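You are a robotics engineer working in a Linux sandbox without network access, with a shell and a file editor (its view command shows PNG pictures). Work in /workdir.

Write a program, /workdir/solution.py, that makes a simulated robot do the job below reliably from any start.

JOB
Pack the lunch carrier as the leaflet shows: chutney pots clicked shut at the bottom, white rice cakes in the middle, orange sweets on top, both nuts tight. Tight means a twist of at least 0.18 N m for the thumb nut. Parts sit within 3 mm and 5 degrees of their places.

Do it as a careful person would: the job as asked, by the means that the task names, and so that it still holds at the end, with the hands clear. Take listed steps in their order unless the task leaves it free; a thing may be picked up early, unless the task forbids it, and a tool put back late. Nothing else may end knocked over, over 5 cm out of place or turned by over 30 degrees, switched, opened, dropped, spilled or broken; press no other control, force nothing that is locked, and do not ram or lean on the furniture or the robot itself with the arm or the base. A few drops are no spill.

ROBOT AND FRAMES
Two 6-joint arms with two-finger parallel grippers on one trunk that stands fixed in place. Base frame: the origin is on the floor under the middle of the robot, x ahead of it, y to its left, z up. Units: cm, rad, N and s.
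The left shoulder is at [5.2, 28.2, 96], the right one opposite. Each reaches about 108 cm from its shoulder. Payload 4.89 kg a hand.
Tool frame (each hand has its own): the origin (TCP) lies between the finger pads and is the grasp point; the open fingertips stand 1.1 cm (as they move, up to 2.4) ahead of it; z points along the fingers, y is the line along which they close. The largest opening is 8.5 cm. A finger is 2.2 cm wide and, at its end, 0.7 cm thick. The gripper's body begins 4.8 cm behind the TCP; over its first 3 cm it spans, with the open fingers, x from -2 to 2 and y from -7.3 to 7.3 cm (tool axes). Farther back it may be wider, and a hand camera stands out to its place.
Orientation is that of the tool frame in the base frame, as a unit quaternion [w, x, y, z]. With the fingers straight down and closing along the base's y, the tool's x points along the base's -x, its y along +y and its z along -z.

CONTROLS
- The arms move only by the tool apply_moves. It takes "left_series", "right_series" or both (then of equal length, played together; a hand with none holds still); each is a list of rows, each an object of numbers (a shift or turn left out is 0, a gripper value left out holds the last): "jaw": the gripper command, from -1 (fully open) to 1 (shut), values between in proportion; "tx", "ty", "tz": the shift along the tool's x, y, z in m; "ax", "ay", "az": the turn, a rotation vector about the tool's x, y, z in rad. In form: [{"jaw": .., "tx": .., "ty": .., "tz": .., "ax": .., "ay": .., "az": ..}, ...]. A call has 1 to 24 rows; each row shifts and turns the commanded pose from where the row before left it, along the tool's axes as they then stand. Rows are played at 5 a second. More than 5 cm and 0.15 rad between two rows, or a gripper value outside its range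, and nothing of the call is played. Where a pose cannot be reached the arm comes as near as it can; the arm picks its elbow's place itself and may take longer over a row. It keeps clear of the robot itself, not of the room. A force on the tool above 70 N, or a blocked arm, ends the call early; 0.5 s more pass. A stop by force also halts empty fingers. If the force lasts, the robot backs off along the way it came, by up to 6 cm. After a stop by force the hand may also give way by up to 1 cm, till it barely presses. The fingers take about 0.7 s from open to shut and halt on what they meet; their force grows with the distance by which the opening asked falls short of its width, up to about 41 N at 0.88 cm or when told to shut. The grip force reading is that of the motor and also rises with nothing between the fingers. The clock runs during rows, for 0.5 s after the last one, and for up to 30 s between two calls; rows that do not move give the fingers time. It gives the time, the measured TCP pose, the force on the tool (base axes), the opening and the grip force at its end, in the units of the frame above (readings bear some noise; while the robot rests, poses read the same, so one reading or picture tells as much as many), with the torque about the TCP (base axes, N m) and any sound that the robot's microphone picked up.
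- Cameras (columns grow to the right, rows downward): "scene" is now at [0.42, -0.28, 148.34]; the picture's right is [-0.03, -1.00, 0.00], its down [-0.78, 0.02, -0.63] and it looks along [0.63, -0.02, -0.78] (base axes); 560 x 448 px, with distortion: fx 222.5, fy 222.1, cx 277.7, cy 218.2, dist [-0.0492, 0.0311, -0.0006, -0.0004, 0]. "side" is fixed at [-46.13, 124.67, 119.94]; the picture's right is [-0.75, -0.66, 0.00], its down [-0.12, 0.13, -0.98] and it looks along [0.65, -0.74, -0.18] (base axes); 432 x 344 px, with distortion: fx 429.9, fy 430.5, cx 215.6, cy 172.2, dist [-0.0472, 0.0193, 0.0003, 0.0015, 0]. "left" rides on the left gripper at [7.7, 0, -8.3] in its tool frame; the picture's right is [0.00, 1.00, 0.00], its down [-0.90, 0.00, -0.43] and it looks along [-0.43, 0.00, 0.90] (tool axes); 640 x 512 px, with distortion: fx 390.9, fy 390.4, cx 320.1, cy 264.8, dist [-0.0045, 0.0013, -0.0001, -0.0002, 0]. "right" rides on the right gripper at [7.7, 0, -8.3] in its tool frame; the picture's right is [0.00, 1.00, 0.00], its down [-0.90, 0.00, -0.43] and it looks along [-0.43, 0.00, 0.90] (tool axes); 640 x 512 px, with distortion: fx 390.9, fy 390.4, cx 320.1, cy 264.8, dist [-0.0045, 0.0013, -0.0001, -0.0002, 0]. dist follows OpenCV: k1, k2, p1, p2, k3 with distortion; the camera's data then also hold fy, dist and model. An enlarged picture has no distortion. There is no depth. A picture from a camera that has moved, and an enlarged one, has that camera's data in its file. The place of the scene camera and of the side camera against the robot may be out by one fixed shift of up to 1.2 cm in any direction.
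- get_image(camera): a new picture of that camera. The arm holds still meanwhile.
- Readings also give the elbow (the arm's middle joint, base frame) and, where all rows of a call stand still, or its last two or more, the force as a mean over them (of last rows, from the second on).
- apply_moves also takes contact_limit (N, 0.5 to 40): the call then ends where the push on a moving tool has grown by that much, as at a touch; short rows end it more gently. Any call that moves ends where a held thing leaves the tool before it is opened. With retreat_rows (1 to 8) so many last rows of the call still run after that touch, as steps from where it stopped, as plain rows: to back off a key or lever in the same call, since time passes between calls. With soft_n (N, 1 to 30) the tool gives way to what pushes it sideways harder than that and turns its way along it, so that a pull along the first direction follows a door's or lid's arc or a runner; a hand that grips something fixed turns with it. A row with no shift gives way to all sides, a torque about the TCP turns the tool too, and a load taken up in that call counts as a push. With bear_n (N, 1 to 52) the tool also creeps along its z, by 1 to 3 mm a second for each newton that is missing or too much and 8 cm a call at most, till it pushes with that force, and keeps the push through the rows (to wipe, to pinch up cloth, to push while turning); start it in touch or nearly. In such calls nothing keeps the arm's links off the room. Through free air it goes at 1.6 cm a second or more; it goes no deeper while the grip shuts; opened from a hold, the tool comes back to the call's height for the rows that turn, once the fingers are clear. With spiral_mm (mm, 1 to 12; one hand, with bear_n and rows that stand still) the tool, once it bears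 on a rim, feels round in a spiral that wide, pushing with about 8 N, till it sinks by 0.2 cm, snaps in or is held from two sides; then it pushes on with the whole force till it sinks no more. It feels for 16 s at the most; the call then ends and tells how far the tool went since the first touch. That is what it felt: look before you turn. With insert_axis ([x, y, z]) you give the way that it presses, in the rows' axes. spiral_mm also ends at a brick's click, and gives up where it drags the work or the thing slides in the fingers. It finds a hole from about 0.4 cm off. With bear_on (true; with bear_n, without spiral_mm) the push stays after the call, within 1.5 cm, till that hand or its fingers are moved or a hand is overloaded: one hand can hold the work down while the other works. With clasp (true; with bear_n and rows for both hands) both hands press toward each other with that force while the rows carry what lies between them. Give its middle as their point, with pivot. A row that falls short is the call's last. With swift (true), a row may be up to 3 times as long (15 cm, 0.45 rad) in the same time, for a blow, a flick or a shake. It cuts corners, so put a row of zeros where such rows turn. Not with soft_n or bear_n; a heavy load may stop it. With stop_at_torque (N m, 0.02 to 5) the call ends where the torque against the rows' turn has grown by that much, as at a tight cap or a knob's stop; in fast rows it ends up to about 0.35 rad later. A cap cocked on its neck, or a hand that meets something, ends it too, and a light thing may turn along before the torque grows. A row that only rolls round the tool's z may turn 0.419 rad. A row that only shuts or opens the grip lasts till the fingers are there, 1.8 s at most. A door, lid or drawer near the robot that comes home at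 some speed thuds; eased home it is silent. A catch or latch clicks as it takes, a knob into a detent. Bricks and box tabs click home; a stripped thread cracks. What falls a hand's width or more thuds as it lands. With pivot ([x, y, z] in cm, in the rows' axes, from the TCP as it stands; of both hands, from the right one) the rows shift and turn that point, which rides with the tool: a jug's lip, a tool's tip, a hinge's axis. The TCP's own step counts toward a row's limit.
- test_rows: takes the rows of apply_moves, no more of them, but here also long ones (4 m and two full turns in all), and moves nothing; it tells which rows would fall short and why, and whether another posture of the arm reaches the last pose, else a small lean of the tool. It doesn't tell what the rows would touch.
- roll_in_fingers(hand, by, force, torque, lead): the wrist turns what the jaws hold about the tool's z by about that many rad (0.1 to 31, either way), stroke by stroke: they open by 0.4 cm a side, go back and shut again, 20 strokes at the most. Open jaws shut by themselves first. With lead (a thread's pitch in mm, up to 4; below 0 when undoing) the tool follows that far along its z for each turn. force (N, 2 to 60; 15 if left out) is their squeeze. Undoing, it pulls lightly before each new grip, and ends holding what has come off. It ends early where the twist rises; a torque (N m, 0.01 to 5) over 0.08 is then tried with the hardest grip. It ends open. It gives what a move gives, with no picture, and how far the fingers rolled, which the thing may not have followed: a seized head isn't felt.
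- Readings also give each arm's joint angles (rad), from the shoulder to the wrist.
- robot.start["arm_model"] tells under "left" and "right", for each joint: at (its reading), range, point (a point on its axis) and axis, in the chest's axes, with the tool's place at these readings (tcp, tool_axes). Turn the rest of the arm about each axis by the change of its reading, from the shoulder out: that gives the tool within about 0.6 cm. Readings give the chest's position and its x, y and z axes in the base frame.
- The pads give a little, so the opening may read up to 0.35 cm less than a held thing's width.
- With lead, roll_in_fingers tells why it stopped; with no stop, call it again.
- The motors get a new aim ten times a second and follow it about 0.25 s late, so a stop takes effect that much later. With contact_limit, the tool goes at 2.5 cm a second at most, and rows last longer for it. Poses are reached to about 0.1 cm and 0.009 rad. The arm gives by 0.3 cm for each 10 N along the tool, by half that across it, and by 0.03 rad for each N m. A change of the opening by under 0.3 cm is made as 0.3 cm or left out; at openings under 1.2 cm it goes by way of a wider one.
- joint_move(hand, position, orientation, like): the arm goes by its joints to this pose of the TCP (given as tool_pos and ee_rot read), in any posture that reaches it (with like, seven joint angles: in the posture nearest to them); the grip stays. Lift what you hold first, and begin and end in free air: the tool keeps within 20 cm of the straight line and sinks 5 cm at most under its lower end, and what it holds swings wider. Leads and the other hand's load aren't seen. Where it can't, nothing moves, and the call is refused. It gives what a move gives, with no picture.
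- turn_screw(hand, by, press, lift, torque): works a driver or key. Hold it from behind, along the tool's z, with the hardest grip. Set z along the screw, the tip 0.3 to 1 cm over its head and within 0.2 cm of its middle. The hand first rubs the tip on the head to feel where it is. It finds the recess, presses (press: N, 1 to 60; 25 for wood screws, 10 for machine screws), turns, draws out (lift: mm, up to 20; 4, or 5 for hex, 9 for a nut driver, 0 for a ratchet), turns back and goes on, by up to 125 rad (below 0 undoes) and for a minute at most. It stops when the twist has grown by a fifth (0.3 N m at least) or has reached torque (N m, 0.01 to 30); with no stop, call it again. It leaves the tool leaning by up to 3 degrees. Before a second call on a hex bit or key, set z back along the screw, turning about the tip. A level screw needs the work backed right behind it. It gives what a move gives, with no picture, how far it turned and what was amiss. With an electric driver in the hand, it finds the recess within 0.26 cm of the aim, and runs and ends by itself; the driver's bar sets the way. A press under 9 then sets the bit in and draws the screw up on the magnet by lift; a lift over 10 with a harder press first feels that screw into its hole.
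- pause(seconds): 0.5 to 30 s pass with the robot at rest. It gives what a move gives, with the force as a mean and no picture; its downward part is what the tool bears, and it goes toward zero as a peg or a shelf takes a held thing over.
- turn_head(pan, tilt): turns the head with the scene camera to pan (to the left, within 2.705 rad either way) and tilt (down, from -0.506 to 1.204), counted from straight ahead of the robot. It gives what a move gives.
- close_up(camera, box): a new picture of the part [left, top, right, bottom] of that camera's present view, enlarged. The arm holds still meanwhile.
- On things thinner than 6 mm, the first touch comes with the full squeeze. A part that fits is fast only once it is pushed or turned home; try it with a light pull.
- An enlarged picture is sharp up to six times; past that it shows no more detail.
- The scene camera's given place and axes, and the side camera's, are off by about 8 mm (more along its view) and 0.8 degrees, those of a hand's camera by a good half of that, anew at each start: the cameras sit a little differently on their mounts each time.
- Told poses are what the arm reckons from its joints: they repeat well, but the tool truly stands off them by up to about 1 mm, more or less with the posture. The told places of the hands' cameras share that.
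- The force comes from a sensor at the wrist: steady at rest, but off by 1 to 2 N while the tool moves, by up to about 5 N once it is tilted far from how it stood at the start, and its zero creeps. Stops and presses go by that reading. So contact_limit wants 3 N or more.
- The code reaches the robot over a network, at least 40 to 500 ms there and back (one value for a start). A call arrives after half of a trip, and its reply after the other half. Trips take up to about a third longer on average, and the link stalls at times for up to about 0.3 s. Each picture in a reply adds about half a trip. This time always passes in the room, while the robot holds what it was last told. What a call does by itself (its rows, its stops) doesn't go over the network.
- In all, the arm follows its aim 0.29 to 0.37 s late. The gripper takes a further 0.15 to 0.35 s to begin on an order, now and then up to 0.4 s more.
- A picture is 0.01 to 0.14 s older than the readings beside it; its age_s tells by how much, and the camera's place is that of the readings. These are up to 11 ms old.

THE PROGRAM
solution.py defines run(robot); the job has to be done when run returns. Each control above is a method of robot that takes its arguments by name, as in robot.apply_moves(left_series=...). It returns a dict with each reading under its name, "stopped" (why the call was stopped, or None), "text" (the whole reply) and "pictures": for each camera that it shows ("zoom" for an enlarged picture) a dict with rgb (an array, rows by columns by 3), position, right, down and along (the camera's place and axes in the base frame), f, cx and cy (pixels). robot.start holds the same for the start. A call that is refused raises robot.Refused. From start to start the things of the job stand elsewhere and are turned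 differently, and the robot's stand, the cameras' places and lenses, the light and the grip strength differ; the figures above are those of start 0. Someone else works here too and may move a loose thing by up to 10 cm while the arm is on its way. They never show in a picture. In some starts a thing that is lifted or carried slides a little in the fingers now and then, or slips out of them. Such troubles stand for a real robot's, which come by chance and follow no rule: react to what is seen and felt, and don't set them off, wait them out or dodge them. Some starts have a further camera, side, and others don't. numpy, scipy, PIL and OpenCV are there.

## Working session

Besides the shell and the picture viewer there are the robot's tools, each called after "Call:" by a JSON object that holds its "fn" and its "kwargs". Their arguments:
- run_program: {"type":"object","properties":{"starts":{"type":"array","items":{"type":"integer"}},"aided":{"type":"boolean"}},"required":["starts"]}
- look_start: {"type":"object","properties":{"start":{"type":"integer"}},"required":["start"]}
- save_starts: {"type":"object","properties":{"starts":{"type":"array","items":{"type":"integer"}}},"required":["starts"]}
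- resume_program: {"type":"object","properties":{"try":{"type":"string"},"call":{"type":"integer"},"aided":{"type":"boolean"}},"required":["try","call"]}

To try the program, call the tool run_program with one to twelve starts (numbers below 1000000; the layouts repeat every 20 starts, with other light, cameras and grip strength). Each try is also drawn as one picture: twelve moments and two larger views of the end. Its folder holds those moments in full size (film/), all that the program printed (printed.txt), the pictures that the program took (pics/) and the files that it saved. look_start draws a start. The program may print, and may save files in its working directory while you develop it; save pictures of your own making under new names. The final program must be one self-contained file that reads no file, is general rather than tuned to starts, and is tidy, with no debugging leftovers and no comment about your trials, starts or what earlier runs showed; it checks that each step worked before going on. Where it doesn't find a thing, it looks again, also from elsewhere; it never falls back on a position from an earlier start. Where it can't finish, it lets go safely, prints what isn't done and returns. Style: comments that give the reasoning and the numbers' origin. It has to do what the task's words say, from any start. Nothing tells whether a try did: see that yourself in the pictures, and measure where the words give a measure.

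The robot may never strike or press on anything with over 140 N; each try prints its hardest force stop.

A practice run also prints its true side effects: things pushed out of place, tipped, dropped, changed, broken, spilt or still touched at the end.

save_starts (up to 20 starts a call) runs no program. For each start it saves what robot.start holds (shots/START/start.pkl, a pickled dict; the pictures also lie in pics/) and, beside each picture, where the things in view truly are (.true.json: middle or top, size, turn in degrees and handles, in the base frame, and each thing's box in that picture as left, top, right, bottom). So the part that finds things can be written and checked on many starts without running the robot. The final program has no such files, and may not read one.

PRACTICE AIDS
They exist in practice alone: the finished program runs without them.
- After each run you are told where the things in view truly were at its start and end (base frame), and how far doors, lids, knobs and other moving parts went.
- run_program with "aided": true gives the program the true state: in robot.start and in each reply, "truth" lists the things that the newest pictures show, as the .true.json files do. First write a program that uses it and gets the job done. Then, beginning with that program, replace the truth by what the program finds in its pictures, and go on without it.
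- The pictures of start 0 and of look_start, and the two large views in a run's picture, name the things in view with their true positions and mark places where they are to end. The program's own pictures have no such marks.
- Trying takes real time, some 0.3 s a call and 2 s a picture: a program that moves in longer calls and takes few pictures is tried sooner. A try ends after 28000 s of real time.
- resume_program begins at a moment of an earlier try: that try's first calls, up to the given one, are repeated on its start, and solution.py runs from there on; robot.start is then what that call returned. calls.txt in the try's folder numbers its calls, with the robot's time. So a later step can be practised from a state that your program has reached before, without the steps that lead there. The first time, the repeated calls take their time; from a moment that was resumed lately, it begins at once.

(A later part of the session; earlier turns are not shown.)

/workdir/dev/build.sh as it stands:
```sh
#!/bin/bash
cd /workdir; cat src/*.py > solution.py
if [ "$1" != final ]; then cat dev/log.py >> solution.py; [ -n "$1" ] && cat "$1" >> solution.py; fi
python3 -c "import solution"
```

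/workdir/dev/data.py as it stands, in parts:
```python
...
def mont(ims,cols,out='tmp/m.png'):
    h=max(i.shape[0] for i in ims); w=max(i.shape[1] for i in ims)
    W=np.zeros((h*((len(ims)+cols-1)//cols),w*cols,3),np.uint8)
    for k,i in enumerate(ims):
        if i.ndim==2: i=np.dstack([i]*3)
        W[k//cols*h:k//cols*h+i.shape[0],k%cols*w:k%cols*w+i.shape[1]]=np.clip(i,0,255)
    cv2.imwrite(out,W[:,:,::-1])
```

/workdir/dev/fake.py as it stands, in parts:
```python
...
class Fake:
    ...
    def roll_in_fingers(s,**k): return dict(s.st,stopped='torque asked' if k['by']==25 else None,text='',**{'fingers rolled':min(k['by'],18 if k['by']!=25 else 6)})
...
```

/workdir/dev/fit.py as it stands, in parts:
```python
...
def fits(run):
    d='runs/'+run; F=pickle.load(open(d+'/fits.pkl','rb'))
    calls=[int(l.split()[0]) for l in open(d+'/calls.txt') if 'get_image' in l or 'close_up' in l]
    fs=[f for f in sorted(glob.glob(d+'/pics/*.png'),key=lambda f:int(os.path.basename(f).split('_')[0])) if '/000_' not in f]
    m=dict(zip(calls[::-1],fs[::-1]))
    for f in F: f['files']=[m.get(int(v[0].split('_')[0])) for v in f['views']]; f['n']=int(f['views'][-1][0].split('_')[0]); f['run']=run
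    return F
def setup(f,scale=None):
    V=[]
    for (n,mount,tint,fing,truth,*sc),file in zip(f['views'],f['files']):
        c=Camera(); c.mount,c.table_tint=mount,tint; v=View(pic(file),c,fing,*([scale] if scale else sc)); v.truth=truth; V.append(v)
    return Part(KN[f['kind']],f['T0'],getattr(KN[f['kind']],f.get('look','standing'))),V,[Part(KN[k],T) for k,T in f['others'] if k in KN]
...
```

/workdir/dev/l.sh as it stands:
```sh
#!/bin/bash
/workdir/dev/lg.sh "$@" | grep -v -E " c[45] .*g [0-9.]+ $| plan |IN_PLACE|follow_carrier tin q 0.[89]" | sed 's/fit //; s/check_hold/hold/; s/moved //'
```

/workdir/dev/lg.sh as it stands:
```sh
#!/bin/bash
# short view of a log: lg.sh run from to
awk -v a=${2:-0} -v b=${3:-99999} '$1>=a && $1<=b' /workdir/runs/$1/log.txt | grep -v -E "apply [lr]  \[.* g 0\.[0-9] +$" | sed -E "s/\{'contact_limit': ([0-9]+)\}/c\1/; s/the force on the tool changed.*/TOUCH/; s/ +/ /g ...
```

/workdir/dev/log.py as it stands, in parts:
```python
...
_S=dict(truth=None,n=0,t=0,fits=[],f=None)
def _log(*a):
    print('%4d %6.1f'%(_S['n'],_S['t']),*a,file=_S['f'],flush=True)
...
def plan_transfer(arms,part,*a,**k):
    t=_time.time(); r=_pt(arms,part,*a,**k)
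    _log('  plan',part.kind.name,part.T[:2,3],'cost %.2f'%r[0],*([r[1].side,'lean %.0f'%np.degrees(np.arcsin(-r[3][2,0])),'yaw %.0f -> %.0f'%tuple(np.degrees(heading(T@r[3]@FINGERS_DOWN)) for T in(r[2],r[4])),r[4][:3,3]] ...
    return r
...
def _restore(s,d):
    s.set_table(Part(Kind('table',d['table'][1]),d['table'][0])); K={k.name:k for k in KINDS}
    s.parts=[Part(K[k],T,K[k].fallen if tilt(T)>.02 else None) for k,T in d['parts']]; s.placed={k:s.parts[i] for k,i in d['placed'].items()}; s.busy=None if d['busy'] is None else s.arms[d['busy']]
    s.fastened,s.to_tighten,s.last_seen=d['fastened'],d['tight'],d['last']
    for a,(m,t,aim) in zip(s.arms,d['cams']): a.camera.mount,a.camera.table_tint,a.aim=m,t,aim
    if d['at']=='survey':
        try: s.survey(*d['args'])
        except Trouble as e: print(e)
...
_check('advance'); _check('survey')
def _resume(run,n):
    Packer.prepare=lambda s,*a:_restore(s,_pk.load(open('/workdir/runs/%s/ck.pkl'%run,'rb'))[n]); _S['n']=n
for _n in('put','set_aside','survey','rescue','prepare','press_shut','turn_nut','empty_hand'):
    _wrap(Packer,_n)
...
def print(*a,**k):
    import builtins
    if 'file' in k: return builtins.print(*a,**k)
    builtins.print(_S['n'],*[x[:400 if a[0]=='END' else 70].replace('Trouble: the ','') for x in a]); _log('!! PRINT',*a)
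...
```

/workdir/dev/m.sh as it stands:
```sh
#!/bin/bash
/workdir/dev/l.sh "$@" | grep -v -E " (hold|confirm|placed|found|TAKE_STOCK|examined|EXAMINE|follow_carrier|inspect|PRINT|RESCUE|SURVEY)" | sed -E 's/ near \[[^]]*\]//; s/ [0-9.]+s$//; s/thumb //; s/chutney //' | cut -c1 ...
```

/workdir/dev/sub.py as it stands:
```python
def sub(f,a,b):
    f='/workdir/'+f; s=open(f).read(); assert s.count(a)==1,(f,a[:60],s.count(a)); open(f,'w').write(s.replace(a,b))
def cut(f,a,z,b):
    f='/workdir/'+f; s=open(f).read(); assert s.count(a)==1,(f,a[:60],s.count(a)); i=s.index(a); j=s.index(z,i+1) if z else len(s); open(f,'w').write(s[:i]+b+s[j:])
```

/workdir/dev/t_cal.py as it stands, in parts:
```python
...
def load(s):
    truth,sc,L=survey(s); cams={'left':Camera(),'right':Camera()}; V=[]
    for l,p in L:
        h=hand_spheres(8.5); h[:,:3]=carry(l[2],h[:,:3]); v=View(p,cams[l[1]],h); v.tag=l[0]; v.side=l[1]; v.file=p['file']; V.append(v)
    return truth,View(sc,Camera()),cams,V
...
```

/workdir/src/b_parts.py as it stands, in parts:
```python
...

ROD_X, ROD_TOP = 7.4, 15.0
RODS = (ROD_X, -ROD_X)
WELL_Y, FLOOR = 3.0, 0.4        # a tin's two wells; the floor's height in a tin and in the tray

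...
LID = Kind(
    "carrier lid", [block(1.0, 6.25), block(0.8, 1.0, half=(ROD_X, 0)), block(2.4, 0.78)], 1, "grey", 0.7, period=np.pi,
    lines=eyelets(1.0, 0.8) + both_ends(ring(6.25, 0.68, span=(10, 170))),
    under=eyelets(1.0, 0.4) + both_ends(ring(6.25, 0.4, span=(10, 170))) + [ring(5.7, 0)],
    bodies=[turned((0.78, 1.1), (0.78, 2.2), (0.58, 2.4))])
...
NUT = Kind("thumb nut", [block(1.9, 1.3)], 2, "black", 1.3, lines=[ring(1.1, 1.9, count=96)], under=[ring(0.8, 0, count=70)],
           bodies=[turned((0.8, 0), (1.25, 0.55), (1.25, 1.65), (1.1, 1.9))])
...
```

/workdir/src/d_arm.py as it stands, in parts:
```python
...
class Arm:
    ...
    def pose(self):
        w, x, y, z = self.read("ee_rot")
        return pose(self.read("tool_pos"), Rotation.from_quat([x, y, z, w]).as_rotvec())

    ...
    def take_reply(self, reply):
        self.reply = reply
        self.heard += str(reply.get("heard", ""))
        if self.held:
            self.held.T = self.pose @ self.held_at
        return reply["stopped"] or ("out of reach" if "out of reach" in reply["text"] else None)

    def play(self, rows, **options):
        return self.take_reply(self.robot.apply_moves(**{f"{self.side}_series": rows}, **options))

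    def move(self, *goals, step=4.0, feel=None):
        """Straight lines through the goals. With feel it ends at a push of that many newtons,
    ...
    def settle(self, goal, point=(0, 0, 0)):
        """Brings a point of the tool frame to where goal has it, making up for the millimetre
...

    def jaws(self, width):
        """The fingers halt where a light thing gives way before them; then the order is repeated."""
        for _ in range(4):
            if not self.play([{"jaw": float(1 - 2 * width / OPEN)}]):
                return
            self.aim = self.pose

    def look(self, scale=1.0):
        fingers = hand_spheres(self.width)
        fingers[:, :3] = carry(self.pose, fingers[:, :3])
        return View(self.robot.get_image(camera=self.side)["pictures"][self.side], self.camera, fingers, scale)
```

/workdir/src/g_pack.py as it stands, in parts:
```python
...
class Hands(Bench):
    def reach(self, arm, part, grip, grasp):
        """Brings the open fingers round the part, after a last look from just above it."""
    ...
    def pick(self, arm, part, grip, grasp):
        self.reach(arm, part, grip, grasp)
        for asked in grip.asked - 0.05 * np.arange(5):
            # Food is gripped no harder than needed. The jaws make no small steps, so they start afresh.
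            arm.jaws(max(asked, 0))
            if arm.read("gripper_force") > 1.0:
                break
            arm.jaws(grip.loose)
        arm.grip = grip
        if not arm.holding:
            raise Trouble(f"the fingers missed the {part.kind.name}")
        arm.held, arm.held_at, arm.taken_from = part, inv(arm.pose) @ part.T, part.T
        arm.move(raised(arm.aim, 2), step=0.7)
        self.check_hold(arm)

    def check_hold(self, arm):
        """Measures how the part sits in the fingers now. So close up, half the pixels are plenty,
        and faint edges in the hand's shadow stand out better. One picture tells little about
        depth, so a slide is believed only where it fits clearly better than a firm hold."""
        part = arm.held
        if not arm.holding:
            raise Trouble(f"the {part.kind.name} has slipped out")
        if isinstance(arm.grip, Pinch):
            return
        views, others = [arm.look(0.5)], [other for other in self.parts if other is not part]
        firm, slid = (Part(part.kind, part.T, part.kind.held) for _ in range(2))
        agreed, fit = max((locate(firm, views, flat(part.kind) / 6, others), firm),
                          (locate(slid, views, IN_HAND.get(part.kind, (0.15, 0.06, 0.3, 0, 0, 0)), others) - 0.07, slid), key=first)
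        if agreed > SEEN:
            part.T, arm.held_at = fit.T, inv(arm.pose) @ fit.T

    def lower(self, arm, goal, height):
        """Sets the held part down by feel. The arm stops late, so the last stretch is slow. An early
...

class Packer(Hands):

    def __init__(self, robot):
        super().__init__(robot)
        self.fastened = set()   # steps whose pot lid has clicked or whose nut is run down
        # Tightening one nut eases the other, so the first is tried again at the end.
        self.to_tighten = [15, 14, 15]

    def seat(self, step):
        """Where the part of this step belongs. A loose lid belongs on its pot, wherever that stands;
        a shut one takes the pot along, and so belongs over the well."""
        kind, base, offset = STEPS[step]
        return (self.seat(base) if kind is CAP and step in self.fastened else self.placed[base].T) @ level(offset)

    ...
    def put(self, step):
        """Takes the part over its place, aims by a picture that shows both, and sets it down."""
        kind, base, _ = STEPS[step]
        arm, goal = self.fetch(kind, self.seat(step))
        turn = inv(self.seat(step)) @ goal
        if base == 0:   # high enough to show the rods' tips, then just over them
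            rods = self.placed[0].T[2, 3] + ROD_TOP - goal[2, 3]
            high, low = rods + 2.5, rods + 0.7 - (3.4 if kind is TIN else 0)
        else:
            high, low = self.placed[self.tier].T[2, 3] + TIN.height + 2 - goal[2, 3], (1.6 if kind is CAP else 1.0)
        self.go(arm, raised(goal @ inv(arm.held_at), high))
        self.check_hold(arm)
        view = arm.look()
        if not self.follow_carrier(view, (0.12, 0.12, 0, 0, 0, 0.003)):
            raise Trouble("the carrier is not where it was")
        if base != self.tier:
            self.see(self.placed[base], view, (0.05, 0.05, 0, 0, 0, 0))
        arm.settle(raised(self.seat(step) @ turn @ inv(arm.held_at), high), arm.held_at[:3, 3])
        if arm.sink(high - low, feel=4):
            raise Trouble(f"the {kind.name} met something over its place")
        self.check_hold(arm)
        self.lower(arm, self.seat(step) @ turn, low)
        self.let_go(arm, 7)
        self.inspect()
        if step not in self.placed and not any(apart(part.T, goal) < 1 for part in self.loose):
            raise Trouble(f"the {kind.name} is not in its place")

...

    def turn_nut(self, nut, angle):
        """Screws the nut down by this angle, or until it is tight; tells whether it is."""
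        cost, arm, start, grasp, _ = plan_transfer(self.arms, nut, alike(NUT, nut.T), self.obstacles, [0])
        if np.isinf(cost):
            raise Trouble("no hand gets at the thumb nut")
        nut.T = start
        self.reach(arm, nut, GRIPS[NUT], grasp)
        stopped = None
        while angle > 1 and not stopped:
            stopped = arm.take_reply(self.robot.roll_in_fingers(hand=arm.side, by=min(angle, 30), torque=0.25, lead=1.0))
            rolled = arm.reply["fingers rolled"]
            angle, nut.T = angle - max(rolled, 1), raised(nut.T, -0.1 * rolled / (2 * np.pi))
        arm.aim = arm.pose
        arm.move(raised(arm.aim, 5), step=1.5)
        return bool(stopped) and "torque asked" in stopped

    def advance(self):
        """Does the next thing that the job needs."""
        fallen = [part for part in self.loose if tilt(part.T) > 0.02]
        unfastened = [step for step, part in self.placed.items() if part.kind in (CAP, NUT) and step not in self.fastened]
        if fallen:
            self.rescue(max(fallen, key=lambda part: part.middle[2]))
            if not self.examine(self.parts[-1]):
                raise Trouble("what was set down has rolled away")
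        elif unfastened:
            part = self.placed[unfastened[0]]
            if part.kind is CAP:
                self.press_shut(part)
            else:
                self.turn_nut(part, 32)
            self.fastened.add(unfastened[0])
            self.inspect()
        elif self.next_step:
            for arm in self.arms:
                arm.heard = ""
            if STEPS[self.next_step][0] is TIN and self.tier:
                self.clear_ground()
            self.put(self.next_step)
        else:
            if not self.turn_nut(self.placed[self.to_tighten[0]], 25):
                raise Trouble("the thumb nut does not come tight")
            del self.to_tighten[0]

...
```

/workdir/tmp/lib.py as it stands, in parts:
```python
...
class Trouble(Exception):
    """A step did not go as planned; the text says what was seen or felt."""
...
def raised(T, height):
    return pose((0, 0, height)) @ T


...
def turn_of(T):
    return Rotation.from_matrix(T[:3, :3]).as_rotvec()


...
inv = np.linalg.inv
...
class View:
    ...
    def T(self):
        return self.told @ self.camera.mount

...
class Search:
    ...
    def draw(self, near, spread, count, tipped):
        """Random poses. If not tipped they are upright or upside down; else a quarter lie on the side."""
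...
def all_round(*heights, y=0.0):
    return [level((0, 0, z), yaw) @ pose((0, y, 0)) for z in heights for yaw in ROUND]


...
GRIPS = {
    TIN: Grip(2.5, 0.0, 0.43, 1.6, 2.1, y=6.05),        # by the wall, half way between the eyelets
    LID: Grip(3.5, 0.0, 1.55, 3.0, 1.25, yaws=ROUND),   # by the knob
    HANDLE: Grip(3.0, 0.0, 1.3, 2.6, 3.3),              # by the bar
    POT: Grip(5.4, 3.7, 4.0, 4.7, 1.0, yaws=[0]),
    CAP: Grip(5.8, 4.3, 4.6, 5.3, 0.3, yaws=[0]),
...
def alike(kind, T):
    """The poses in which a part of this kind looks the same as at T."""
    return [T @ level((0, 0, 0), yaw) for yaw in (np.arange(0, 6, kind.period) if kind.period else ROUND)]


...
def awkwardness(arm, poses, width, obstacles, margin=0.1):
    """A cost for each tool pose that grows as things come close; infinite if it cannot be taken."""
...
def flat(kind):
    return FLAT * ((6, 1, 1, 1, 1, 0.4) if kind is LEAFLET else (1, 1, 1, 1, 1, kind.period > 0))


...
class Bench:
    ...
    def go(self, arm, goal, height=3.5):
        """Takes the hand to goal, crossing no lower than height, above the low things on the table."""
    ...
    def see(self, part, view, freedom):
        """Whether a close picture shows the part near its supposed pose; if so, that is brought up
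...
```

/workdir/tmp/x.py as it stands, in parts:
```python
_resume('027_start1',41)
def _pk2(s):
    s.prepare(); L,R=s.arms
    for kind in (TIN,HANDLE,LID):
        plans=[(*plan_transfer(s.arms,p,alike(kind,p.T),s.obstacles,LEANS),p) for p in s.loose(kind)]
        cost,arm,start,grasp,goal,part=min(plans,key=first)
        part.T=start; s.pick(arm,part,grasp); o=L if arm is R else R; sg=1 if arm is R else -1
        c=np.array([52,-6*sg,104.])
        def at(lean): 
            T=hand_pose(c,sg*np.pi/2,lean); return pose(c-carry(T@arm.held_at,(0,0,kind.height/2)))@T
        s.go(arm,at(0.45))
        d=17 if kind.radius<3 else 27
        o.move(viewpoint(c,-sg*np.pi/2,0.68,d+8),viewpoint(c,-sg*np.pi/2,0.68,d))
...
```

```bash
cd /workdir && export OMP_NUM_THREADS=1; dev/lg.sh 031_start11 420 440 | grep -v "apply"; python3 - <<'E'
import sys; sys.path.insert(0,'dev')
from fit import *
ims=[]
for run,n in (('031_start11',None),('031_start6',409)):
    F=[f for f in fits(run) if f['by']=='follow_carrier' and (f['n']==n or n is None and f['n']>425)][0]
    p,V,O=setup(F); p.T=F['T']; ims.append(draw(V[0],[p],1,O))
mont(ims,2)
E
```

```text
420 r c3 [51.28 0.43 77.87] F [2.9 1.0 -0.7] w 1.6 g 37.9 TOUCH
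422 plan carrier lid [52.38 0.62] cost 0.47 right lean 0 yaw 45 -> 41 [76.33 0.7 86.8] 0.0s
425 fit reach carrier lid q 1.00 moved [0.13 -0.08 0.03] [0 0 -0.1] err [-0.06 0.17 0.02] yaw -0.1
429 r c5 [52.35 0.74 77.73] F [0.4 0.1 0.6] w 3.5 g 0.1 
430 r [52.35 0.74 77.73] F [0.2 0.2 0.6] w 1.6 g 37.2 
432 fit check_hold carrier lid q 0.91 moved [-0.03 -0.01 0] err [-0.05 0.16 0.03] yaw -0.1
432 fit check_hold carrier lid q 0.91 moved [-0.03 0 0.03] [-0.3 0 0] err [-0.06 0.15 0.06] yaw -0.1
434 fit check_hold carrier lid q 0.88 moved [0.01 -0.02 0] err [0.03 0.14 0] yaw -0.0
434 fit check_hold carrier lid q 0.88 moved [0.01 -0.02 0.02] [-0.4 0 -0.1] err [0.02 0.14 0.02] yaw -0.1
435 fit follow_carrier tin q 0.60 moved [0.01 -0.04 0] err [-0.05 0.11 0] yaw -0.4
435 !! TROUBLE in put the carrier is not where it was
435 !! PRINT Trouble: the carrier is not where it was.
435 EMPTY_HAND
437 fit check_hold carrier lid q 0.92 moved [-0.03 0.06 0] [0 0 0.1] err [-0.02 0.08 0.01] yaw 0.6
437 fit check_hold carrier lid q 0.91 moved [-0.02 0.05 -0.02] [-0.5 0.1 0] err [-0.03 0.08 -0.01] yaw 0.5
```

View /workdir/tmp/m.png

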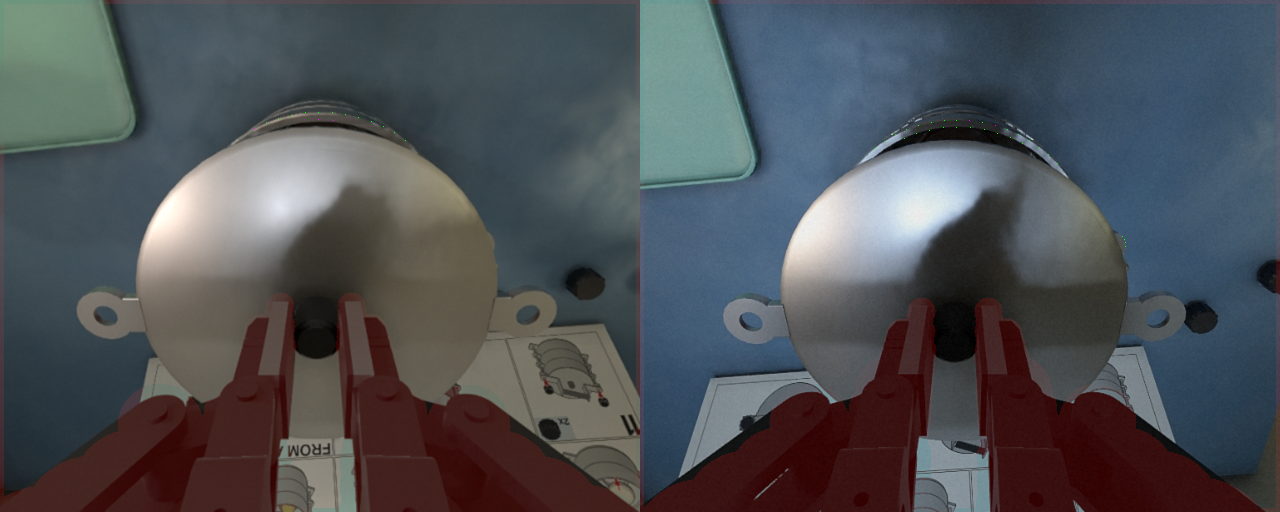

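```bash
cd /workdir && cat > /tmp/e.py <<'E'
import sys; sys.path.insert(0,'/workdir/dev')
from sub import *
f='src/b_parts.py'
sub(f,'''ROD_X, ROD_TOP = 7.4, 15.0
''','''ROD_X, ROD_TOP = 7.4, 15.0
LEAD = 0.1 / (2 * np.pi)        # of the rods' M6 thread, per rad
''')
f='src/d_arm.py'
sub(f,'''    def jaws(self, width):''','''    def roll(self, angle, lead=0.0, **options):
        """Turns the hand about its own axis, by 0.4 rad a row at most; tells whether it was stopped."""
        count = int(abs(angle) / 0.4) + 1
        stopped = self.play([{"az": angle / count, "tz": lead * angle / count / 100}] * count + [{}], **options)
        self.aim = self.pose if stopped else self.aim @ pose((0, 0, lead * angle), (0, 0, angle))
        return stopped

    def jaws(self, width):''')
f='src/g_pack.py'
sub(f,'''        arm.move(raised(arm.aim, 2), step=0.7)
        self.check_hold(arm)

    def check_hold(self, arm):''','''        self.check_hold(arm, play=0.5)      # the closing fingers push the part to their middle
        arm.move(raised(arm.aim, 2), step=0.7)

    def check_hold(self, arm, play=0.15):''')
sub(f,"flat(part.kind) / 6, others), firm),","play * flat(part.kind), others), firm),")
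sub(f,"(0.15, 0.06, 0.3, 0, 0, 0)","(0.06, 0.04, 0.3, 0, 0, 0)")
sub(f,'''            high, low = rods + 2.5, rods''','''            high, low = rods + (3.5 if kind is NUT else 2.5), rods''')
sub(f,'''        self.go(arm, raised(goal @ inv(arm.held_at), high))
        self.check_hold(arm)
        view''','''        aside = pose((-3 if kind is LID else 0, 0, 0))      # right over the carrier, the lid would hide it
        self.go(arm, raised(goal @ inv(arm.held_at), high) @ aside)
        self.check_hold(arm)
        view''')
sub(f,'''        self.lower(arm, self.seat(step) @ turn, low)
''','''        for shift in FEELING_ROUND if kind is NUT else FEELING_ROUND[:1]:
            self.lower(arm, self.seat(step) @ turn @ shift, low)
            if arm.held.T[2, 3] - goal[2, 3] < 0.22:    # a nut that stands on the rod's tip is 0.4 too high
                break
''')
sub(f,'''class Packer(Hands):
''','''FEELING_ROUND = [pose(), *all_round(0, y=0.15)[::6], pose()]


class Packer(Hands):
''')
cut(f,'''    def turn_nut(self, nut, angle):''','''    def advance''','''    def reach_nut(self, nut):
        cost, arm, start, grasp, _ = plan_transfer(self.arms, nut, alike(NUT, nut.T), self.obstacles, [0])
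        if np.isinf(cost):
            raise Trouble("no hand gets at the thumb nut")
        nut.T = start
        self.reach(arm, nut, GRIPS[NUT], grasp)
        return arm

    def room_to_roll(self, arm, nut, sense):
        angles = np.arange(0, 6.2, 0.1)
        poses = np.array([arm.aim @ pose(turn=(0, 0, sense * angle)) for angle in angles[1:]])
        others = [other for other in self.obstacles if other is not nut]
        return angles[np.isinf(awkwardness(arm, poses, GRIPS[NUT].loose, others)).argmax()]

    def run_down(self, nut, angle):
        """Screws the nut down by this angle. Each new grip rocks the carrier a little and so walks
        its contents, hence the strokes are as long as the wrist allows, and well centred: the mean
        of two looks half a turn apart is free of the camera's error."""
        arm, grip = self.reach_nut(nut), GRIPS[NUT]
        arm.jaws(grip.loose)
        arm.roll(self.room_to_roll(arm, nut, 1))
        count = int(angle / max(self.room_to_roll(arm, nut, -1), 0.5)) + 1
        stroke = angle / count
        for _ in range(count):
            seen = []
            for back in (min(stroke, np.pi), max(stroke - np.pi, 0)):
                self.see(nut, arm.look(0.5), flat(NUT) / 3)
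                seen.append(nut.T[:2, 3] - arm.pose[:2, 3])
                arm.roll(-back)
            _log('seen', seen[0], seen[1], np.mean(seen, 0), arm.pose[:3, 3], np.degrees(turn_of(inv(arm.aim) @ arm.pose)))
            arm.settle(pose((*(np.mean(seen, 0) + (arm.pose - arm.aim)[:2, 3]), 0)) @ arm.aim)
            arm.jaws(grip.asked)
            stopped = arm.roll(stroke, LEAD, stop_at_torque=0.12)
            nut.T = raised(nut.T, -LEAD * stroke)
            arm.jaws(grip.loose)
            if stopped:
                break
        arm.move(raised(arm.aim, 5), step=1.5)

    def tighten(self, nut):
        """Twists the nut with 0.25 N m, which leaves a margin over the 0.18 N m asked for."""
        arm = self.reach_nut(nut)
        stopped = arm.take_reply(self.robot.roll_in_fingers(hand=arm.side, by=18, torque=0.25, lead=1.0))
        nut.T, arm.aim = raised(nut.T, -LEAD * arm.reply["fingers rolled"]), arm.pose
        arm.move(raised(arm.aim, 5), step=1.5)
        if "torque asked" not in str(stopped):
            raise Trouble("the thumb nut does not come tight")

''')
sub(f,"self.turn_nut(part, 32)","self.run_down(part, 32)")
sub(f,'''            if not self.turn_nut(self.placed[self.to_tighten[0]], 25):
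                raise Trouble("the thumb nut does not come tight")
''','''            self.tighten(self.placed[self.to_tighten[0]])
''')
sub('dev/log.py',"'turn_nut'","'run_down','tighten'")
E
python3 /tmp/e.py; python3 - <<'E'
import pickle
for s in (3,6):
    ck=pickle.load(open(f'/workdir/runs/031_start{s}/ck.pkl','rb')); print([(k,max(v['placed'])) for k,v in ck.items()][-12:])
E
echo "_resume('031_start3',380)" > /tmp/x.py; dev/build.sh /tmp/x.py
```

```text
[(294, 8), (324, 9), (354, 10), (380, 11), (408, 12), (438, 13), (467, 14), (480, 14), (509, 15), (521, 15), (529, 15), (538, 15)]
[(310, 8), (340, 9), (368, 10), (396, 11), (424, 12), (454, 13), (481, 14), (494, 14), (520, 15), (533, 15), (540, 15), (549, 15)]
```

```bash
cd /workdir && cat > /tmp/e.py <<'E'
import sys; sys.path.insert(0,'/workdir/dev')
from sub import *
cut('dev/log.py',"def _resume(run,n):","for _n in(","""def _resume(*specs):
    def prepare(s,*a):
        C=[(int(x.split(':')[1]),_pk.load(open('/workdir/runs/%s/ck.pkl'%x.split(':')[0],'rb'))) for x in specs]
        n,c=min(C,key=lambda nc:sum(np.abs(a.pose-cam[2]).sum() for a,cam in zip(s.arms,nc[1][nc[0]]['cams'])))
        _S['n']=n; _restore(s,c[n])
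    Packer.prepare=prepare
""")
E
python3 /tmp/e.py; echo "_resume('031_start3:380','031_start6:454')" > /tmp/x.py; dev/build.sh /tmp/x.py
```

```text
(no output)
```

Call:
{"fn": "resume_program", "kwargs": {"try": "031_start3", "call": 380, "aided": true}}

```text
start 3: the program ran to its end; ended at 1355 s after 299 calls; force stops 0; side effects: none; picture: runs/032_start3/film.png
truly, at the start (base frame, cm): carrier frame middle [66.8, -4.6, 81.5], turned -46.0 degrees; lunch tin middle [53.9, -14.4, 76.2], turned -56.0 degrees; lunch tin middle [38.8, -0.3, 76.2], turned -49.0 degrees; lunch tin middle [49.4, 10.9, 76.2], turned -47.0 degrees; carrier lid middle [90.4, -20.1, 75.2], turned -53.0 degrees; carrier handle middle [71.6, 7.0, 76.6], turned -46.0 degrees; chutney pot middle [64.3, -29.0, 75.7], turned 138.0 degrees; rice cake middle [70.2, -34.3, 75.6], turned 138.0 degrees; sweet ball middle [75.2, -38.6, 76.0], turned -55.0 degrees; chutney pot middle [68.8, -21.2, 75.7], turned 89.0 degrees; rice cake middle [75.5, -28.4, 75.6], turned 138.0 degrees; sweet ball middle [83.8, -33.0, 76.0], turned 82.0 degrees; pot lid middle [77.6, -13.3, 74.6], turned 129.0 degrees; thumb nut middle [65.9, 25.3, 74.9], turned 146.0 degrees; pot lid middle [83.4, -6.6, 74.6], turned 138.0 degrees; thumb nut middle [54.8, 21.7, 74.9], turned 12.0 degrees
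truly, at the end (base frame, cm): carrier frame middle [66.8, -4.5, 81.5], turned -46.0 degrees; lunch tin middle [66.9, -4.5, 76.8], turned -46.0 degrees; lunch tin middle [66.8, -4.5, 80.9], turned -46.0 degrees; lunch tin middle [66.8, -4.6, 85.0], turned -46.0 degrees; carrier lid middle [66.8, -4.5, 88.0], turned -47.0 degrees; carrier handle middle [66.8, -4.4, 90.2], turned -47.0 degrees; chutney pot middle [69.1, -2.3, 76.3], turned -168.0 degrees; rice cake middle [64.7, -6.6, 80.3], turned 173.0 degrees; sweet ball middle [68.7, -2.7, 84.8], turned -2.0 degrees; chutney pot middle [64.7, -6.4, 76.3], turned 82.0 degrees; rice cake middle [68.8, -2.4, 80.3], turned 173.0 degrees; pot lid middle [64.7, -6.4, 77.4], turned 163.0 degrees; thumb nut middle [61.7, 0.8, 88.9], turned -62.0 degrees; pot lid middle [69.1, -2.3, 77.4], turned 142.0 degrees; thumb nut middle [72.0, -9.9, 88.9], turned -38.0 degrees; light switch rocker middle [62.5, 48.4, 119.3], turned to 7.0 degrees (shut -7.0, open 7.0)
truly, parts that move: light switch rocker turns from -7 (shut) to 7 (open) degrees: 7 at the start, 7 to 7 on the way, 7 at the end
678 END sweet 0.19 tin 0.10 tin 0.00 tin 0.10 lid 0.00 handle 0.11 pot 0.19 cake 0.06 sweet 0.39 pot 0.20 cake 0.16 lid 0.19 nut 0.07 lid 0.18 nut 0.11
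679 The carrier is packed.
```

```bash
cd /workdir && python3 dev/offs.py runs/032_start3; dev/l.sh 032_start3 380 700 | grep -v "placed\|confirm\|inspect" | sed "s/{'stop_at_torque': 0.12}/T/; s/thumb //" | cut -c1-120 | head -120
```

```text
3 pot r-1,0() 507_l:-1,2() 610_l:-1,0() 654_l:-1,2(); cake r0,-1() 517_l:-1,-1() 570_l:1,-1() 610_l:-1,0(); ball r-1,0() 662_l:0,-3(); pot r2,0() 487_l:1,0() 517_l:2,-1() 619_l:1,0(); cake r-1,0() 590_l:0,0() 610_l:-1,0(); ball r0,0()
380 PUT 12
383 reach carrier lid q 0.99 [0.05 0.02 0.01] err [0.02 0.04 0.06] yaw -0.1
388 r [90.43 -20.09 77.77] F [-0.7 0.1 1.5] w 1.6 g 39.9 
389 hold carrier lid q 0.91 [0.03 0.01 0] err [0.05 0.03 0.05] yaw -0.1
389 hold carrier lid q 0.90 [0.03 0.02 -0.01] [0.3 0.1 0] err [0.05 0.02 0.04] yaw -0.0
392 hold carrier lid q 0.80 [0 -0.03 0] [0 0 0.1] err [0.01 0.06 0.08] yaw 0.4
392 hold carrier lid q 0.82 [-0.01 -0.01 -0.05] [0.2 0 0.1] err [0.02 0.08 0.03] yaw 0.4
393 put frame q 0.37 [-0.02 -0.01 0] err [-0.06 0.13 0.05] yaw -0.3
398 hold carrier lid q 0.85 [0.02 0.03 0] err [0 0.1 0.08] yaw 0.3
398 hold carrier lid q 0.85 [0.02 0.04 -0.03] [0.4 0.1 0] err [0.01 0.1 0.05] yaw 0.4
403 r c3 [66.77 -4.47 90.57] F [0.8 0.5 0.4] w 1.6 g 40.2 TOUCH
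408 PUT 13
413 reach handle q 0.94 [-0.06 0.02 0] [0 0 -0.2] err [0.01 -0.07 0.1] yaw 0.2
418 l [71.57 7.01 80.01] F [1.2 -0.1 0.0] w 1.4 g 39.9 
419 hold handle q 0.96 [0 0 0.1] err [0.01 -0.07 0] yaw 0.3
419 hold handle q 0.99 [0.01 0.01 0] [0.2 -0.2 0] err [0.01 -0.07 0] yaw 0.2
422 hold handle q 0.90 [-0.02 -0.02 0] [0 0 0.2] err [-0.01 0.01 0.01] yaw -0.0
422 hold handle q 0.89 [-0.02 0.01 -0.01] [0.5 -0.4 0] err [-0.01 0 0] yaw -0.2
423 follow_carrier carrier lid q 0.94 [0.06 -0.01 0.03] err [0 0.01 0.08] yaw 0.4
423 put frame q 0.10 [0 -0.02 0] err [-0.02 0.06 0.05] yaw -0.3
428 hold handle q 0.90 [0.01 -0.02 0] err [0.02 -0.01 0.06] yaw -0.0
428 hold handle q 0.88 [0.02 0.02 0.02] [0.6 -0.4 -0.2] err [0.01 -0.02 0.08] yaw -0.2
433 l c3 [66.71 -4.42 93.61] F [1.8 0.0 2.3] w 1.4 g 39.6 
438 PUT 14
441 reach nut q 0.77 [0.03 -0.01 0] err [-0.03 0.05 0.1]
446 l [54.83 21.74 77.4] F [0.5 0.1 -0.1] w 2.55 g 23.5 
447 hold nut q 0.78 [0.01 0.01 0] err [-0.01 -0.05 0]
447 hold nut q 0.79 [0.02 0.01 -0.01] err [0 -0.05 -0.01]
451 hold nut q 0.92 [-0.02 0.01 0] err [-0.01 -0.06 0.06]
451 hold nut q 0.92 [-0.03 0.01 0.01] err [-0.01 -0.05 0.07]
452 follow_carrier handle q 0.93 [0.02 0.03 0] err [0.07 0.01 0.1] yaw -0.0
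452 put frame q 0.78 [0 -0.01 0] err [0.01 0.06 0.05] yaw -0.4
457 hold nut q 0.93 [0.01 0.02 0] err [-0.02 -0.06 0.09]
457 hold nut q 0.92 [0.01 0.02 0.01] err [-0.02 -0.05 0.1]
462 l c3 [71.93 -9.98 91.98] F [1.3 0.6 0.7] w 2.55 g 23.5 TOUCH
467 follow_carrier handle q 0.77 [0.02 0.02 0] err [-0.01 0.01 0.1] yaw -0.1
467 RUN_DOWN nut 32
470 reach nut q 0.80 [0.03 -0.03 0] err [0.02 -0.02 0.1]
477 run_down nut q 0.76 [0 -0.01 0] err [0.02 -0.02 0.1]
479 run_down nut q 0.81 [-0.04 -0.03 0] err [-0.03 -0.01 0.1]
480 seen [-0.02 0] [-0.05 0.02] [-0.04 0.01] [71.98 -9.93 91.96] [0.28 0.23 -0.32]
484 l [71.97 -9.96 92.06] F [1.2 -0.7 0.2] w 2.55 g 23.0 
485 l T [71.98 -9.93 91.95] F [0.8 0.1 2.1] w 2.52 g 23.1 
487 run_down nut q 0.77 [0.07 0.09 0] err [-0.02 0 0.12]
489 run_down nut q 0.81 [0 0.01 0] err [-0.01 0 0.12]
490 seen [0.02 0.04] [0.05 0.04] [0.04 0.04] [71.95 -9.96 91.86] [0.16 0.04 -0.32]
494 l [71.98 -9.97 91.87] F [1.1 -0.2 -0.5] w 2.55 g 22.9 
495 l T [72.02 -9.92 91.81] F [0.9 0.1 -0.4] w 2.55 g 23.4 
497 run_down nut q 0.77 [0.02 0.01 0] err [0.01 -0.01 0.03]
499 run_down nut q 0.79 [-0.02 -0.03 0] err [-0.02 -0.02 0.03]
500 seen [-0.01 0.01] [-0.03 -0.01] [-0.02 0] [72.02 -9.91 91.79] [0.1 -0.06 -0.06]
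504 l [72.02 -9.97 91.81] F [1.2 0.1 -0.2] w 2.6 g 23.5 
505 l T [72.04 -9.95 91.72] F [0.8 -0.8 -0.4] w 2.6 g 23.8 
507 run_down nut q 0.81 [0.05 0.01 0] err [0.02 -0.04 0.05]
509 run_down nut q 0.78 [-0.01 -0.02 0] err [0 -0.05 0.05]
510 seen [-0.02 0.01] [-0.04 0] [-0.03 0] [72.03 -9.95 91.68] [0.35 -0.09 -0.22]
514 l [72.02 -9.97 91.79] F [1.5 -0.4 -0.1] w 2.6 g 23.9 
515 l T [72.02 -9.94 91.72] F [1.4 -0.7 1.9] w 2.6 g 24.2 
517 run_down nut q 0.78 [0.04 0.04 0] err [0.06 -0.05 0.06]
519 run_down nut q 0.72 [-0.05 -0.02 0] err [0.02 -0.03 0.06]
520 seen [0.06 -0.02] [0.01 -0.03] [0.04 -0.02] [71.99 -9.95 91.65] [0.13 -0.22 0.1]
524 l [72.04 -9.99 91.86] F [1.0 -0.2 -0.6] w 2.55 g 22.6 
525 l T [72.07 -9.96 91.79] F [1.3 -0.4 2.4] w 2.55 g 22.7 
527 run_down nut q 0.78 [0.03 0 0] err [0.04 -0.05 0.08]
529 run_down nut q 0.76 [-0.02 0.02 0] err [0.04 -0.02 0.08]
530 seen [-0.03 -0.01] [-0.02 0.03] [-0.02 0.01] [72.04 -9.97 91.75] [0.1 -0.06 0.1]
534 l [72.03 -9.95 91.92] F [1.2 0.3 -0.1] w 2.52 g 19.1 
535 l T [72.0 -9.95 91.82] F [0.8 0.4 0.0] w 2.52 g 19.4 
540 follow_carrier handle q 0.93 [0.12 -0.05 0] [0 0 0.8] err [0.04 -0.01 0.1] yaw -0.3
540 PUT 15
544 reach nut q 0.71 [-0.01 -0.03 0] err [0.1 -0.01 0.1]
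549 l [66.03 25.31 77.36] F [0.7 0.1 0.3] w 2.55 g 23.7 
550 hold nut q 0.72 [0 -0.02 0] err [0.02 0 0] tilt 1
550 hold nut q 0.71 [0.03 -0.02 -0.03] err [0.01 0.03 -0.03] tilt 1
554 hold nut q 0.79 [0 -0.02 0] err [0.03 0.01 0] tilt 1
554 hold nut q 0.80 [0 -0.02 -0.01] err [0.03 0.01 0] tilt 1
555 follow_carrier handle q 0.93 [0 -0.02 0] [0 0 -0.1] err [0.02 -0.02 0.1] yaw -0.4
555 put frame q 0.78 [-0.09 -0.06 0] err [-0.1 -0.1 0.05] yaw 0.5
560 hold nut q 0.85 [0.03 0 0] err [0.03 -0.01 0.05] tilt 1
560 hold nut q 0.85 [-0.01 0 0.06] err [0 0.02 0.12] tilt 1
565 l c3 [61.61 0.58 91.94] F [0.7 -0.2 0.1] w 2.55 g 23.0 TOUCH
570 follow_carrier handle q 0.75 [-0.04 -0.03 0] [0 0 0.5] err [-0.03 -0.01 0.1] yaw 0.1
570 RUN_DOWN nut 32
573 reach nut q 0.80 [-0.03 0.03 0] err [-0.01 0.04 0.1]
580 run_down nut q 0.74 [0.03 0 0] err [0.01 0.01 0.1]
582 run_down nut q 0.78 [-0.01 -0.01 0] err [0 0.01 0.1]
583 seen [0.06 0.03] [-0.03 -0.04] [0.02 0] [61.61 0.64 91.98] [0.61 -0.1 0.14]
587 l [61.6 0.59 92.01] F [0.9 -2.9 -0.2] w 2.6 g 23.6 
588 l T [61.62 0.61 91.9] F [0.5 0.2 2.9] w 2.6 g 23.4 
590 run_down nut q 0.79 [0.02 0.02 0] err [0.02 0.01 0.12]
592 run_down nut q 0.74 [-0.03 0.02 0] err [0.01 0.05 0.12]
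593 seen [-0.01 0.01] [-0.02 0.05] [-0.01 0.03] [61.62 0.6 91.84] [0.29 -0.18 -0.02]
597 l [61.62 0.6 91.85] F [0.3 -0.2 -0.3] w 2.55 g 23.6 
598 l T [61.61 0.63 91.77] F [0.9 0.3 2.4] w 2.52 g 23.0 
600 run_down nut q 0.78 [0.03 0 0] err [0.03 -0.07 0.03]
602 run_down nut q 0.79 [-0.03 0 0] err [0.01 -0.06 0.03]
603 seen [0.04 0.02] [-0.01 0.05] [0.02 0.03] [61.59 0.58 91.72] [0.61 -0.1 -0.02]
607 l [61.67 0.58 91.84] F [0.6 -0.3 -0.2] w 2.52 g 23.7 
608 l T [61.73 0.67 91.73] F [3.1 2.9 1.8] w 2.52 g 23.4 
610 run_down nut q 0.82 [0 0.07 0] err [0.06 -0.01 0.05]
612 run_down nut q 0.76 [-0.05 -0.02 0] err [0.02 0.01 0.05]
613 seen [-0.07 0.02] [-0.01 0.15] [-0.04 0.08] [61.63 0.55 91.64] [0.45 -0.14 0.24]
616 l [61.61 0.61 91.79] F [0.6 0.0 -0.2] w 2.55 g 23.7 
617 l T [61.62 0.69 91.68] F [-0.6 2.9 1.3] w 2.52 g 22.7 
619 run_down nut q 0.82 [0.04 0.04 0] err [0.07 0.01 0.06]
621 run_down nut q 0.81 [-0.03 -0.04 0] err [0.03 0 0.06]
622 seen [0.04 0.1] [0 0.1] [0.02 0.1] [61.63 0.6 91.6] [0.26 -0.02 -0.02]
626 l [61.66 0.64 91.86] F [1.3 0.1 -0.2] w 2.55 g 23.2 
627 l T [61.67 0.67 91.79] F [1.4 -0.6 2.2] w 2.55 g 22.4 
629 run_down nut q 0.80 [0.03 0.04 0] err [0.08 0.01 0.08]
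631 run_down nut q 0.74 [-0.05 -0.02 0] err [0.03 0.03 0.08]
632 seen [0.01 0.01] [-0.04 0.03] [-0.02 0.02] [61.67 0.7 91.68] [0.16 0.04 0.24]
636 l [61.66 0.67 91.91] F [0.5 -0.4 -0.2] w 2.6 g 23.1 
637 l T [61.72 0.75 91.81] F [0.6 0.3 3.0] w 2.6 g 22.7 
642 follow_carrier handle q 0.89 [-0.07 0.09 0] [0 0 -0.9] err [-0.01 0 0.1] yaw 0.3
642 TIGHTEN nut
645 reach nut q 0.84 [-0.02 0.01 0] err [0 0 0.09]
650 roll_ l {'by': 18 'torque': 0.25 'lead': 1.0} [61.7 0.76 91.38] F [0.4 0.0 -0.3] w 3.84 g 0.1 6.667 the twist at the
651 TIGHTEN nut
654 reach nut q 0.80 [-0.02 0.01 0] err [-0.04 0.07 0.09]
```

```bash
cd /workdir && cat > dev/walk.py <<'E'
import sys,pickle,numpy as np
for run in sys.argv[2:]:
    H=[]
    for f in pickle.load(open('runs/'+run+'/fits.pkl','rb')):
        v=f['views'][-1]; n=int(v[0].split('_')[0])
        if n<int(sys.argv[1]): continue
        for t in v[4] or []:
            if t['name'] in('chutney pot','rice cake','sweet ball','lunch tin','carrier frame'):
                c=tuple(t['centre'])+(t['yaw'],)
                h=[h for h in H if h[0]==t['name'] and np.linalg.norm(np.subtract(h[1][-1][2],c)[:3])<1.5]
                if not h: H.append((t['name'],[[n,n,c]]))
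                elif h[0][1][-1][2]!=c: h[0][1].append([n,n,c])
                else: h[0][1][-1][1]=n
    print(run)
    for name,h in H: print(' ',name.split()[-1],h[0][2][2],' '.join('%d-%d:%.1f,%.1f,%d'%(a,b,c[0],c[1],c[3]) for a,b,c in h))
E
python3 dev/walk.py 380 031_start3 032_start3;  dev/l.sh 032_start3 650 700 | cut -c1-150
```

```text
031_start3
  frame 81.5 380-470:66.8,-4.6,-46 480-512:66.9,-4.6,-46 521-541:66.8,-4.6,-46
  tin 76.8 380-470:66.9,-4.5,-46 480-512:67.0,-4.5,-46 521-541:66.9,-4.5,-46
  tin 80.9 380-457:66.8,-4.6,-46 467-470:66.8,-4.6,-47 480-499:66.9,-4.6,-46 509-541:66.8,-4.6,-46
  tin 85.0 380-470:66.8,-4.6,-46 480-512:66.9,-4.6,-46 521-541:66.8,-4.6,-46
  pot 76.3 380-457:69.0,-2.3,-168 467-470:69.1,-2.3,-169 480-541:69.1,-2.3,-168
  cake 80.3 380-457:64.7,-6.6,173 467-470:64.7,-6.6,172 480-512:64.8,-6.6,173 521-541:64.7,-6.6,173
  ball 84.8 380-457:68.9,-2.5,-2 467-470:68.9,-2.6,-2 480-499:69.0,-2.6,-2 509-532:68.9,-2.6,-2 541-541:68.7,-2.7,-2
  pot 76.3 380-470:64.6,-6.4,82 480-512:64.7,-6.5,82 521-541:64.7,-6.4,82
  cake 80.3 380-457:68.9,-2.4,173 467-470:68.9,-2.4,172 480-499:69.0,-2.4,173 509-532:68.9,-2.4,173 541-541:68.8,-2.5,173
  ball 84.8 380-470:64.6,-6.7,116 480-524:64.7,-6.7,116 532-532:64.6,-6.6,116 541-541:64.5,-6.7,116
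032_start3
  frame 81.5 383-519:66.8,-4.6,-46 527-560:66.9,-4.6,-46 570-602:66.8,-4.6,-45 610-631:66.8,-4.6,-46 642-662:66.8,-4.5,-46
  tin 76.8 383-499:66.9,-4.5,-46 507-509:66.9,-4.6,-46 517-602:66.9,-4.6,-45 610-612:66.9,-4.5,-45 619-662:66.9,-4.5,-46
  tin 80.9 383-529:66.8,-4.6,-46 540-560:66.8,-4.7,-46 570-582:66.8,-4.7,-45 590-602:66.8,-4.6,-45 610-645:66.8,-4.6,-46 654-654:66.8,-4.5,-46 662-662:66.8,-4.6,-46
  tin 85.0 383-499:66.8,-4.6,-46 507-519:66.8,-4.7,-46 527-529:66.9,-4.7,-45 540-560:66.9,-4.7,-46 570-602:66.8,-4.7,-45 610-662:66.8,-4.6,-46
  pot 76.3 383-457:69.0,-2.3,-168 467-560:69.1,-2.3,-168 570-602:69.0,-2.3,-167 610-631:69.0,-2.3,-168 642-645:69.1,-2.3,-168 654-654:69.1,-2.2,-168 662-662:69.1,-2.3,-168
  cake 80.3 383-489:64.7,-6.6,173 497-509:64.7,-6.7,173 517-560:64.8,-6.7,173 570-582:64.7,-6.7,174 590-612:64.7,-6.7,173 619-662:64.7,-6.6,173
  ball 84.8 383-457:68.9,-2.5,-2 467-489:68.9,-2.6,-2 497-631:68.9,-2.6,-1 642-645:68.9,-2.6,-2 654-654:68.9,-2.5,-2 662-662:68.7,-2.7,-2
  pot 76.3 383-479:64.6,-6.4,82 487-631:64.7,-6.5,83 642-645:64.7,-6.4,82 654-654:64.7,-6.4,82 662-662:64.7,-6.4,82
  cake 80.3 383-509:68.9,-2.4,173 517-560:68.9,-2.5,173 570-602:68.9,-2.5,174 610-654:68.9,-2.4,173 662-662:68.8,-2.4,173
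  ball 84.8 383-489:64.6,-6.7,116 497-499:64.7,-6.7,116 507-509:64.7,-6.8,116 517-602:64.7,-6.8,117 610-612:64.6,-6.7,117 619-631:64.6,-6.7,116 642-645:64.7,-6.7,116 654-654:64.6,-6.6,116 662-662:64.5,-6.7,116
650 roll_ l {'by': 18 'torque': 0.25 'lead': 1.0} [61.7 0.76 91.38] F [0.4 0.0 -0.3] w 3.84 g 0.1 6.667 the twist at the wrist rose to the torque aske
651 TIGHTEN thumb nut
654 reach thumb nut q 0.80 [-0.02 0.01 0] err [-0.04 0.07 0.09]
658 roll_ l {'by': 18 'torque': 0.25 'lead': 1.0} [72.04 -9.94 91.35] F [0.3 -0.4 -0.1] w 3.84 g 0.1 5.428 the twist at the wrist rose to the torque a
659 TIGHTEN thumb nut
662 reach thumb nut q 0.80 [0.03 0.05 0] err [0.05 0.01 0.09]
667 roll_ l {'by': 18 'torque': 0.25 'lead': 1.0} [61.74 0.77 91.4] F [0.3 -0.5 0.2] w 3.84 g 0.0 the twist at the wrist rose to the torque asked fo
678 !! PRINT END sweet 0.19 tin 0.10 tin 0.00 tin 0.10 lid 0.00 handle 0.11 pot 0.19 cake 0.06 sweet 0.39 pot 0.20 cake 0.16 lid 0.19 nut 0.07 lid 0.1
679 !! PRINT The carrier is packed.
679 real 860 s
```

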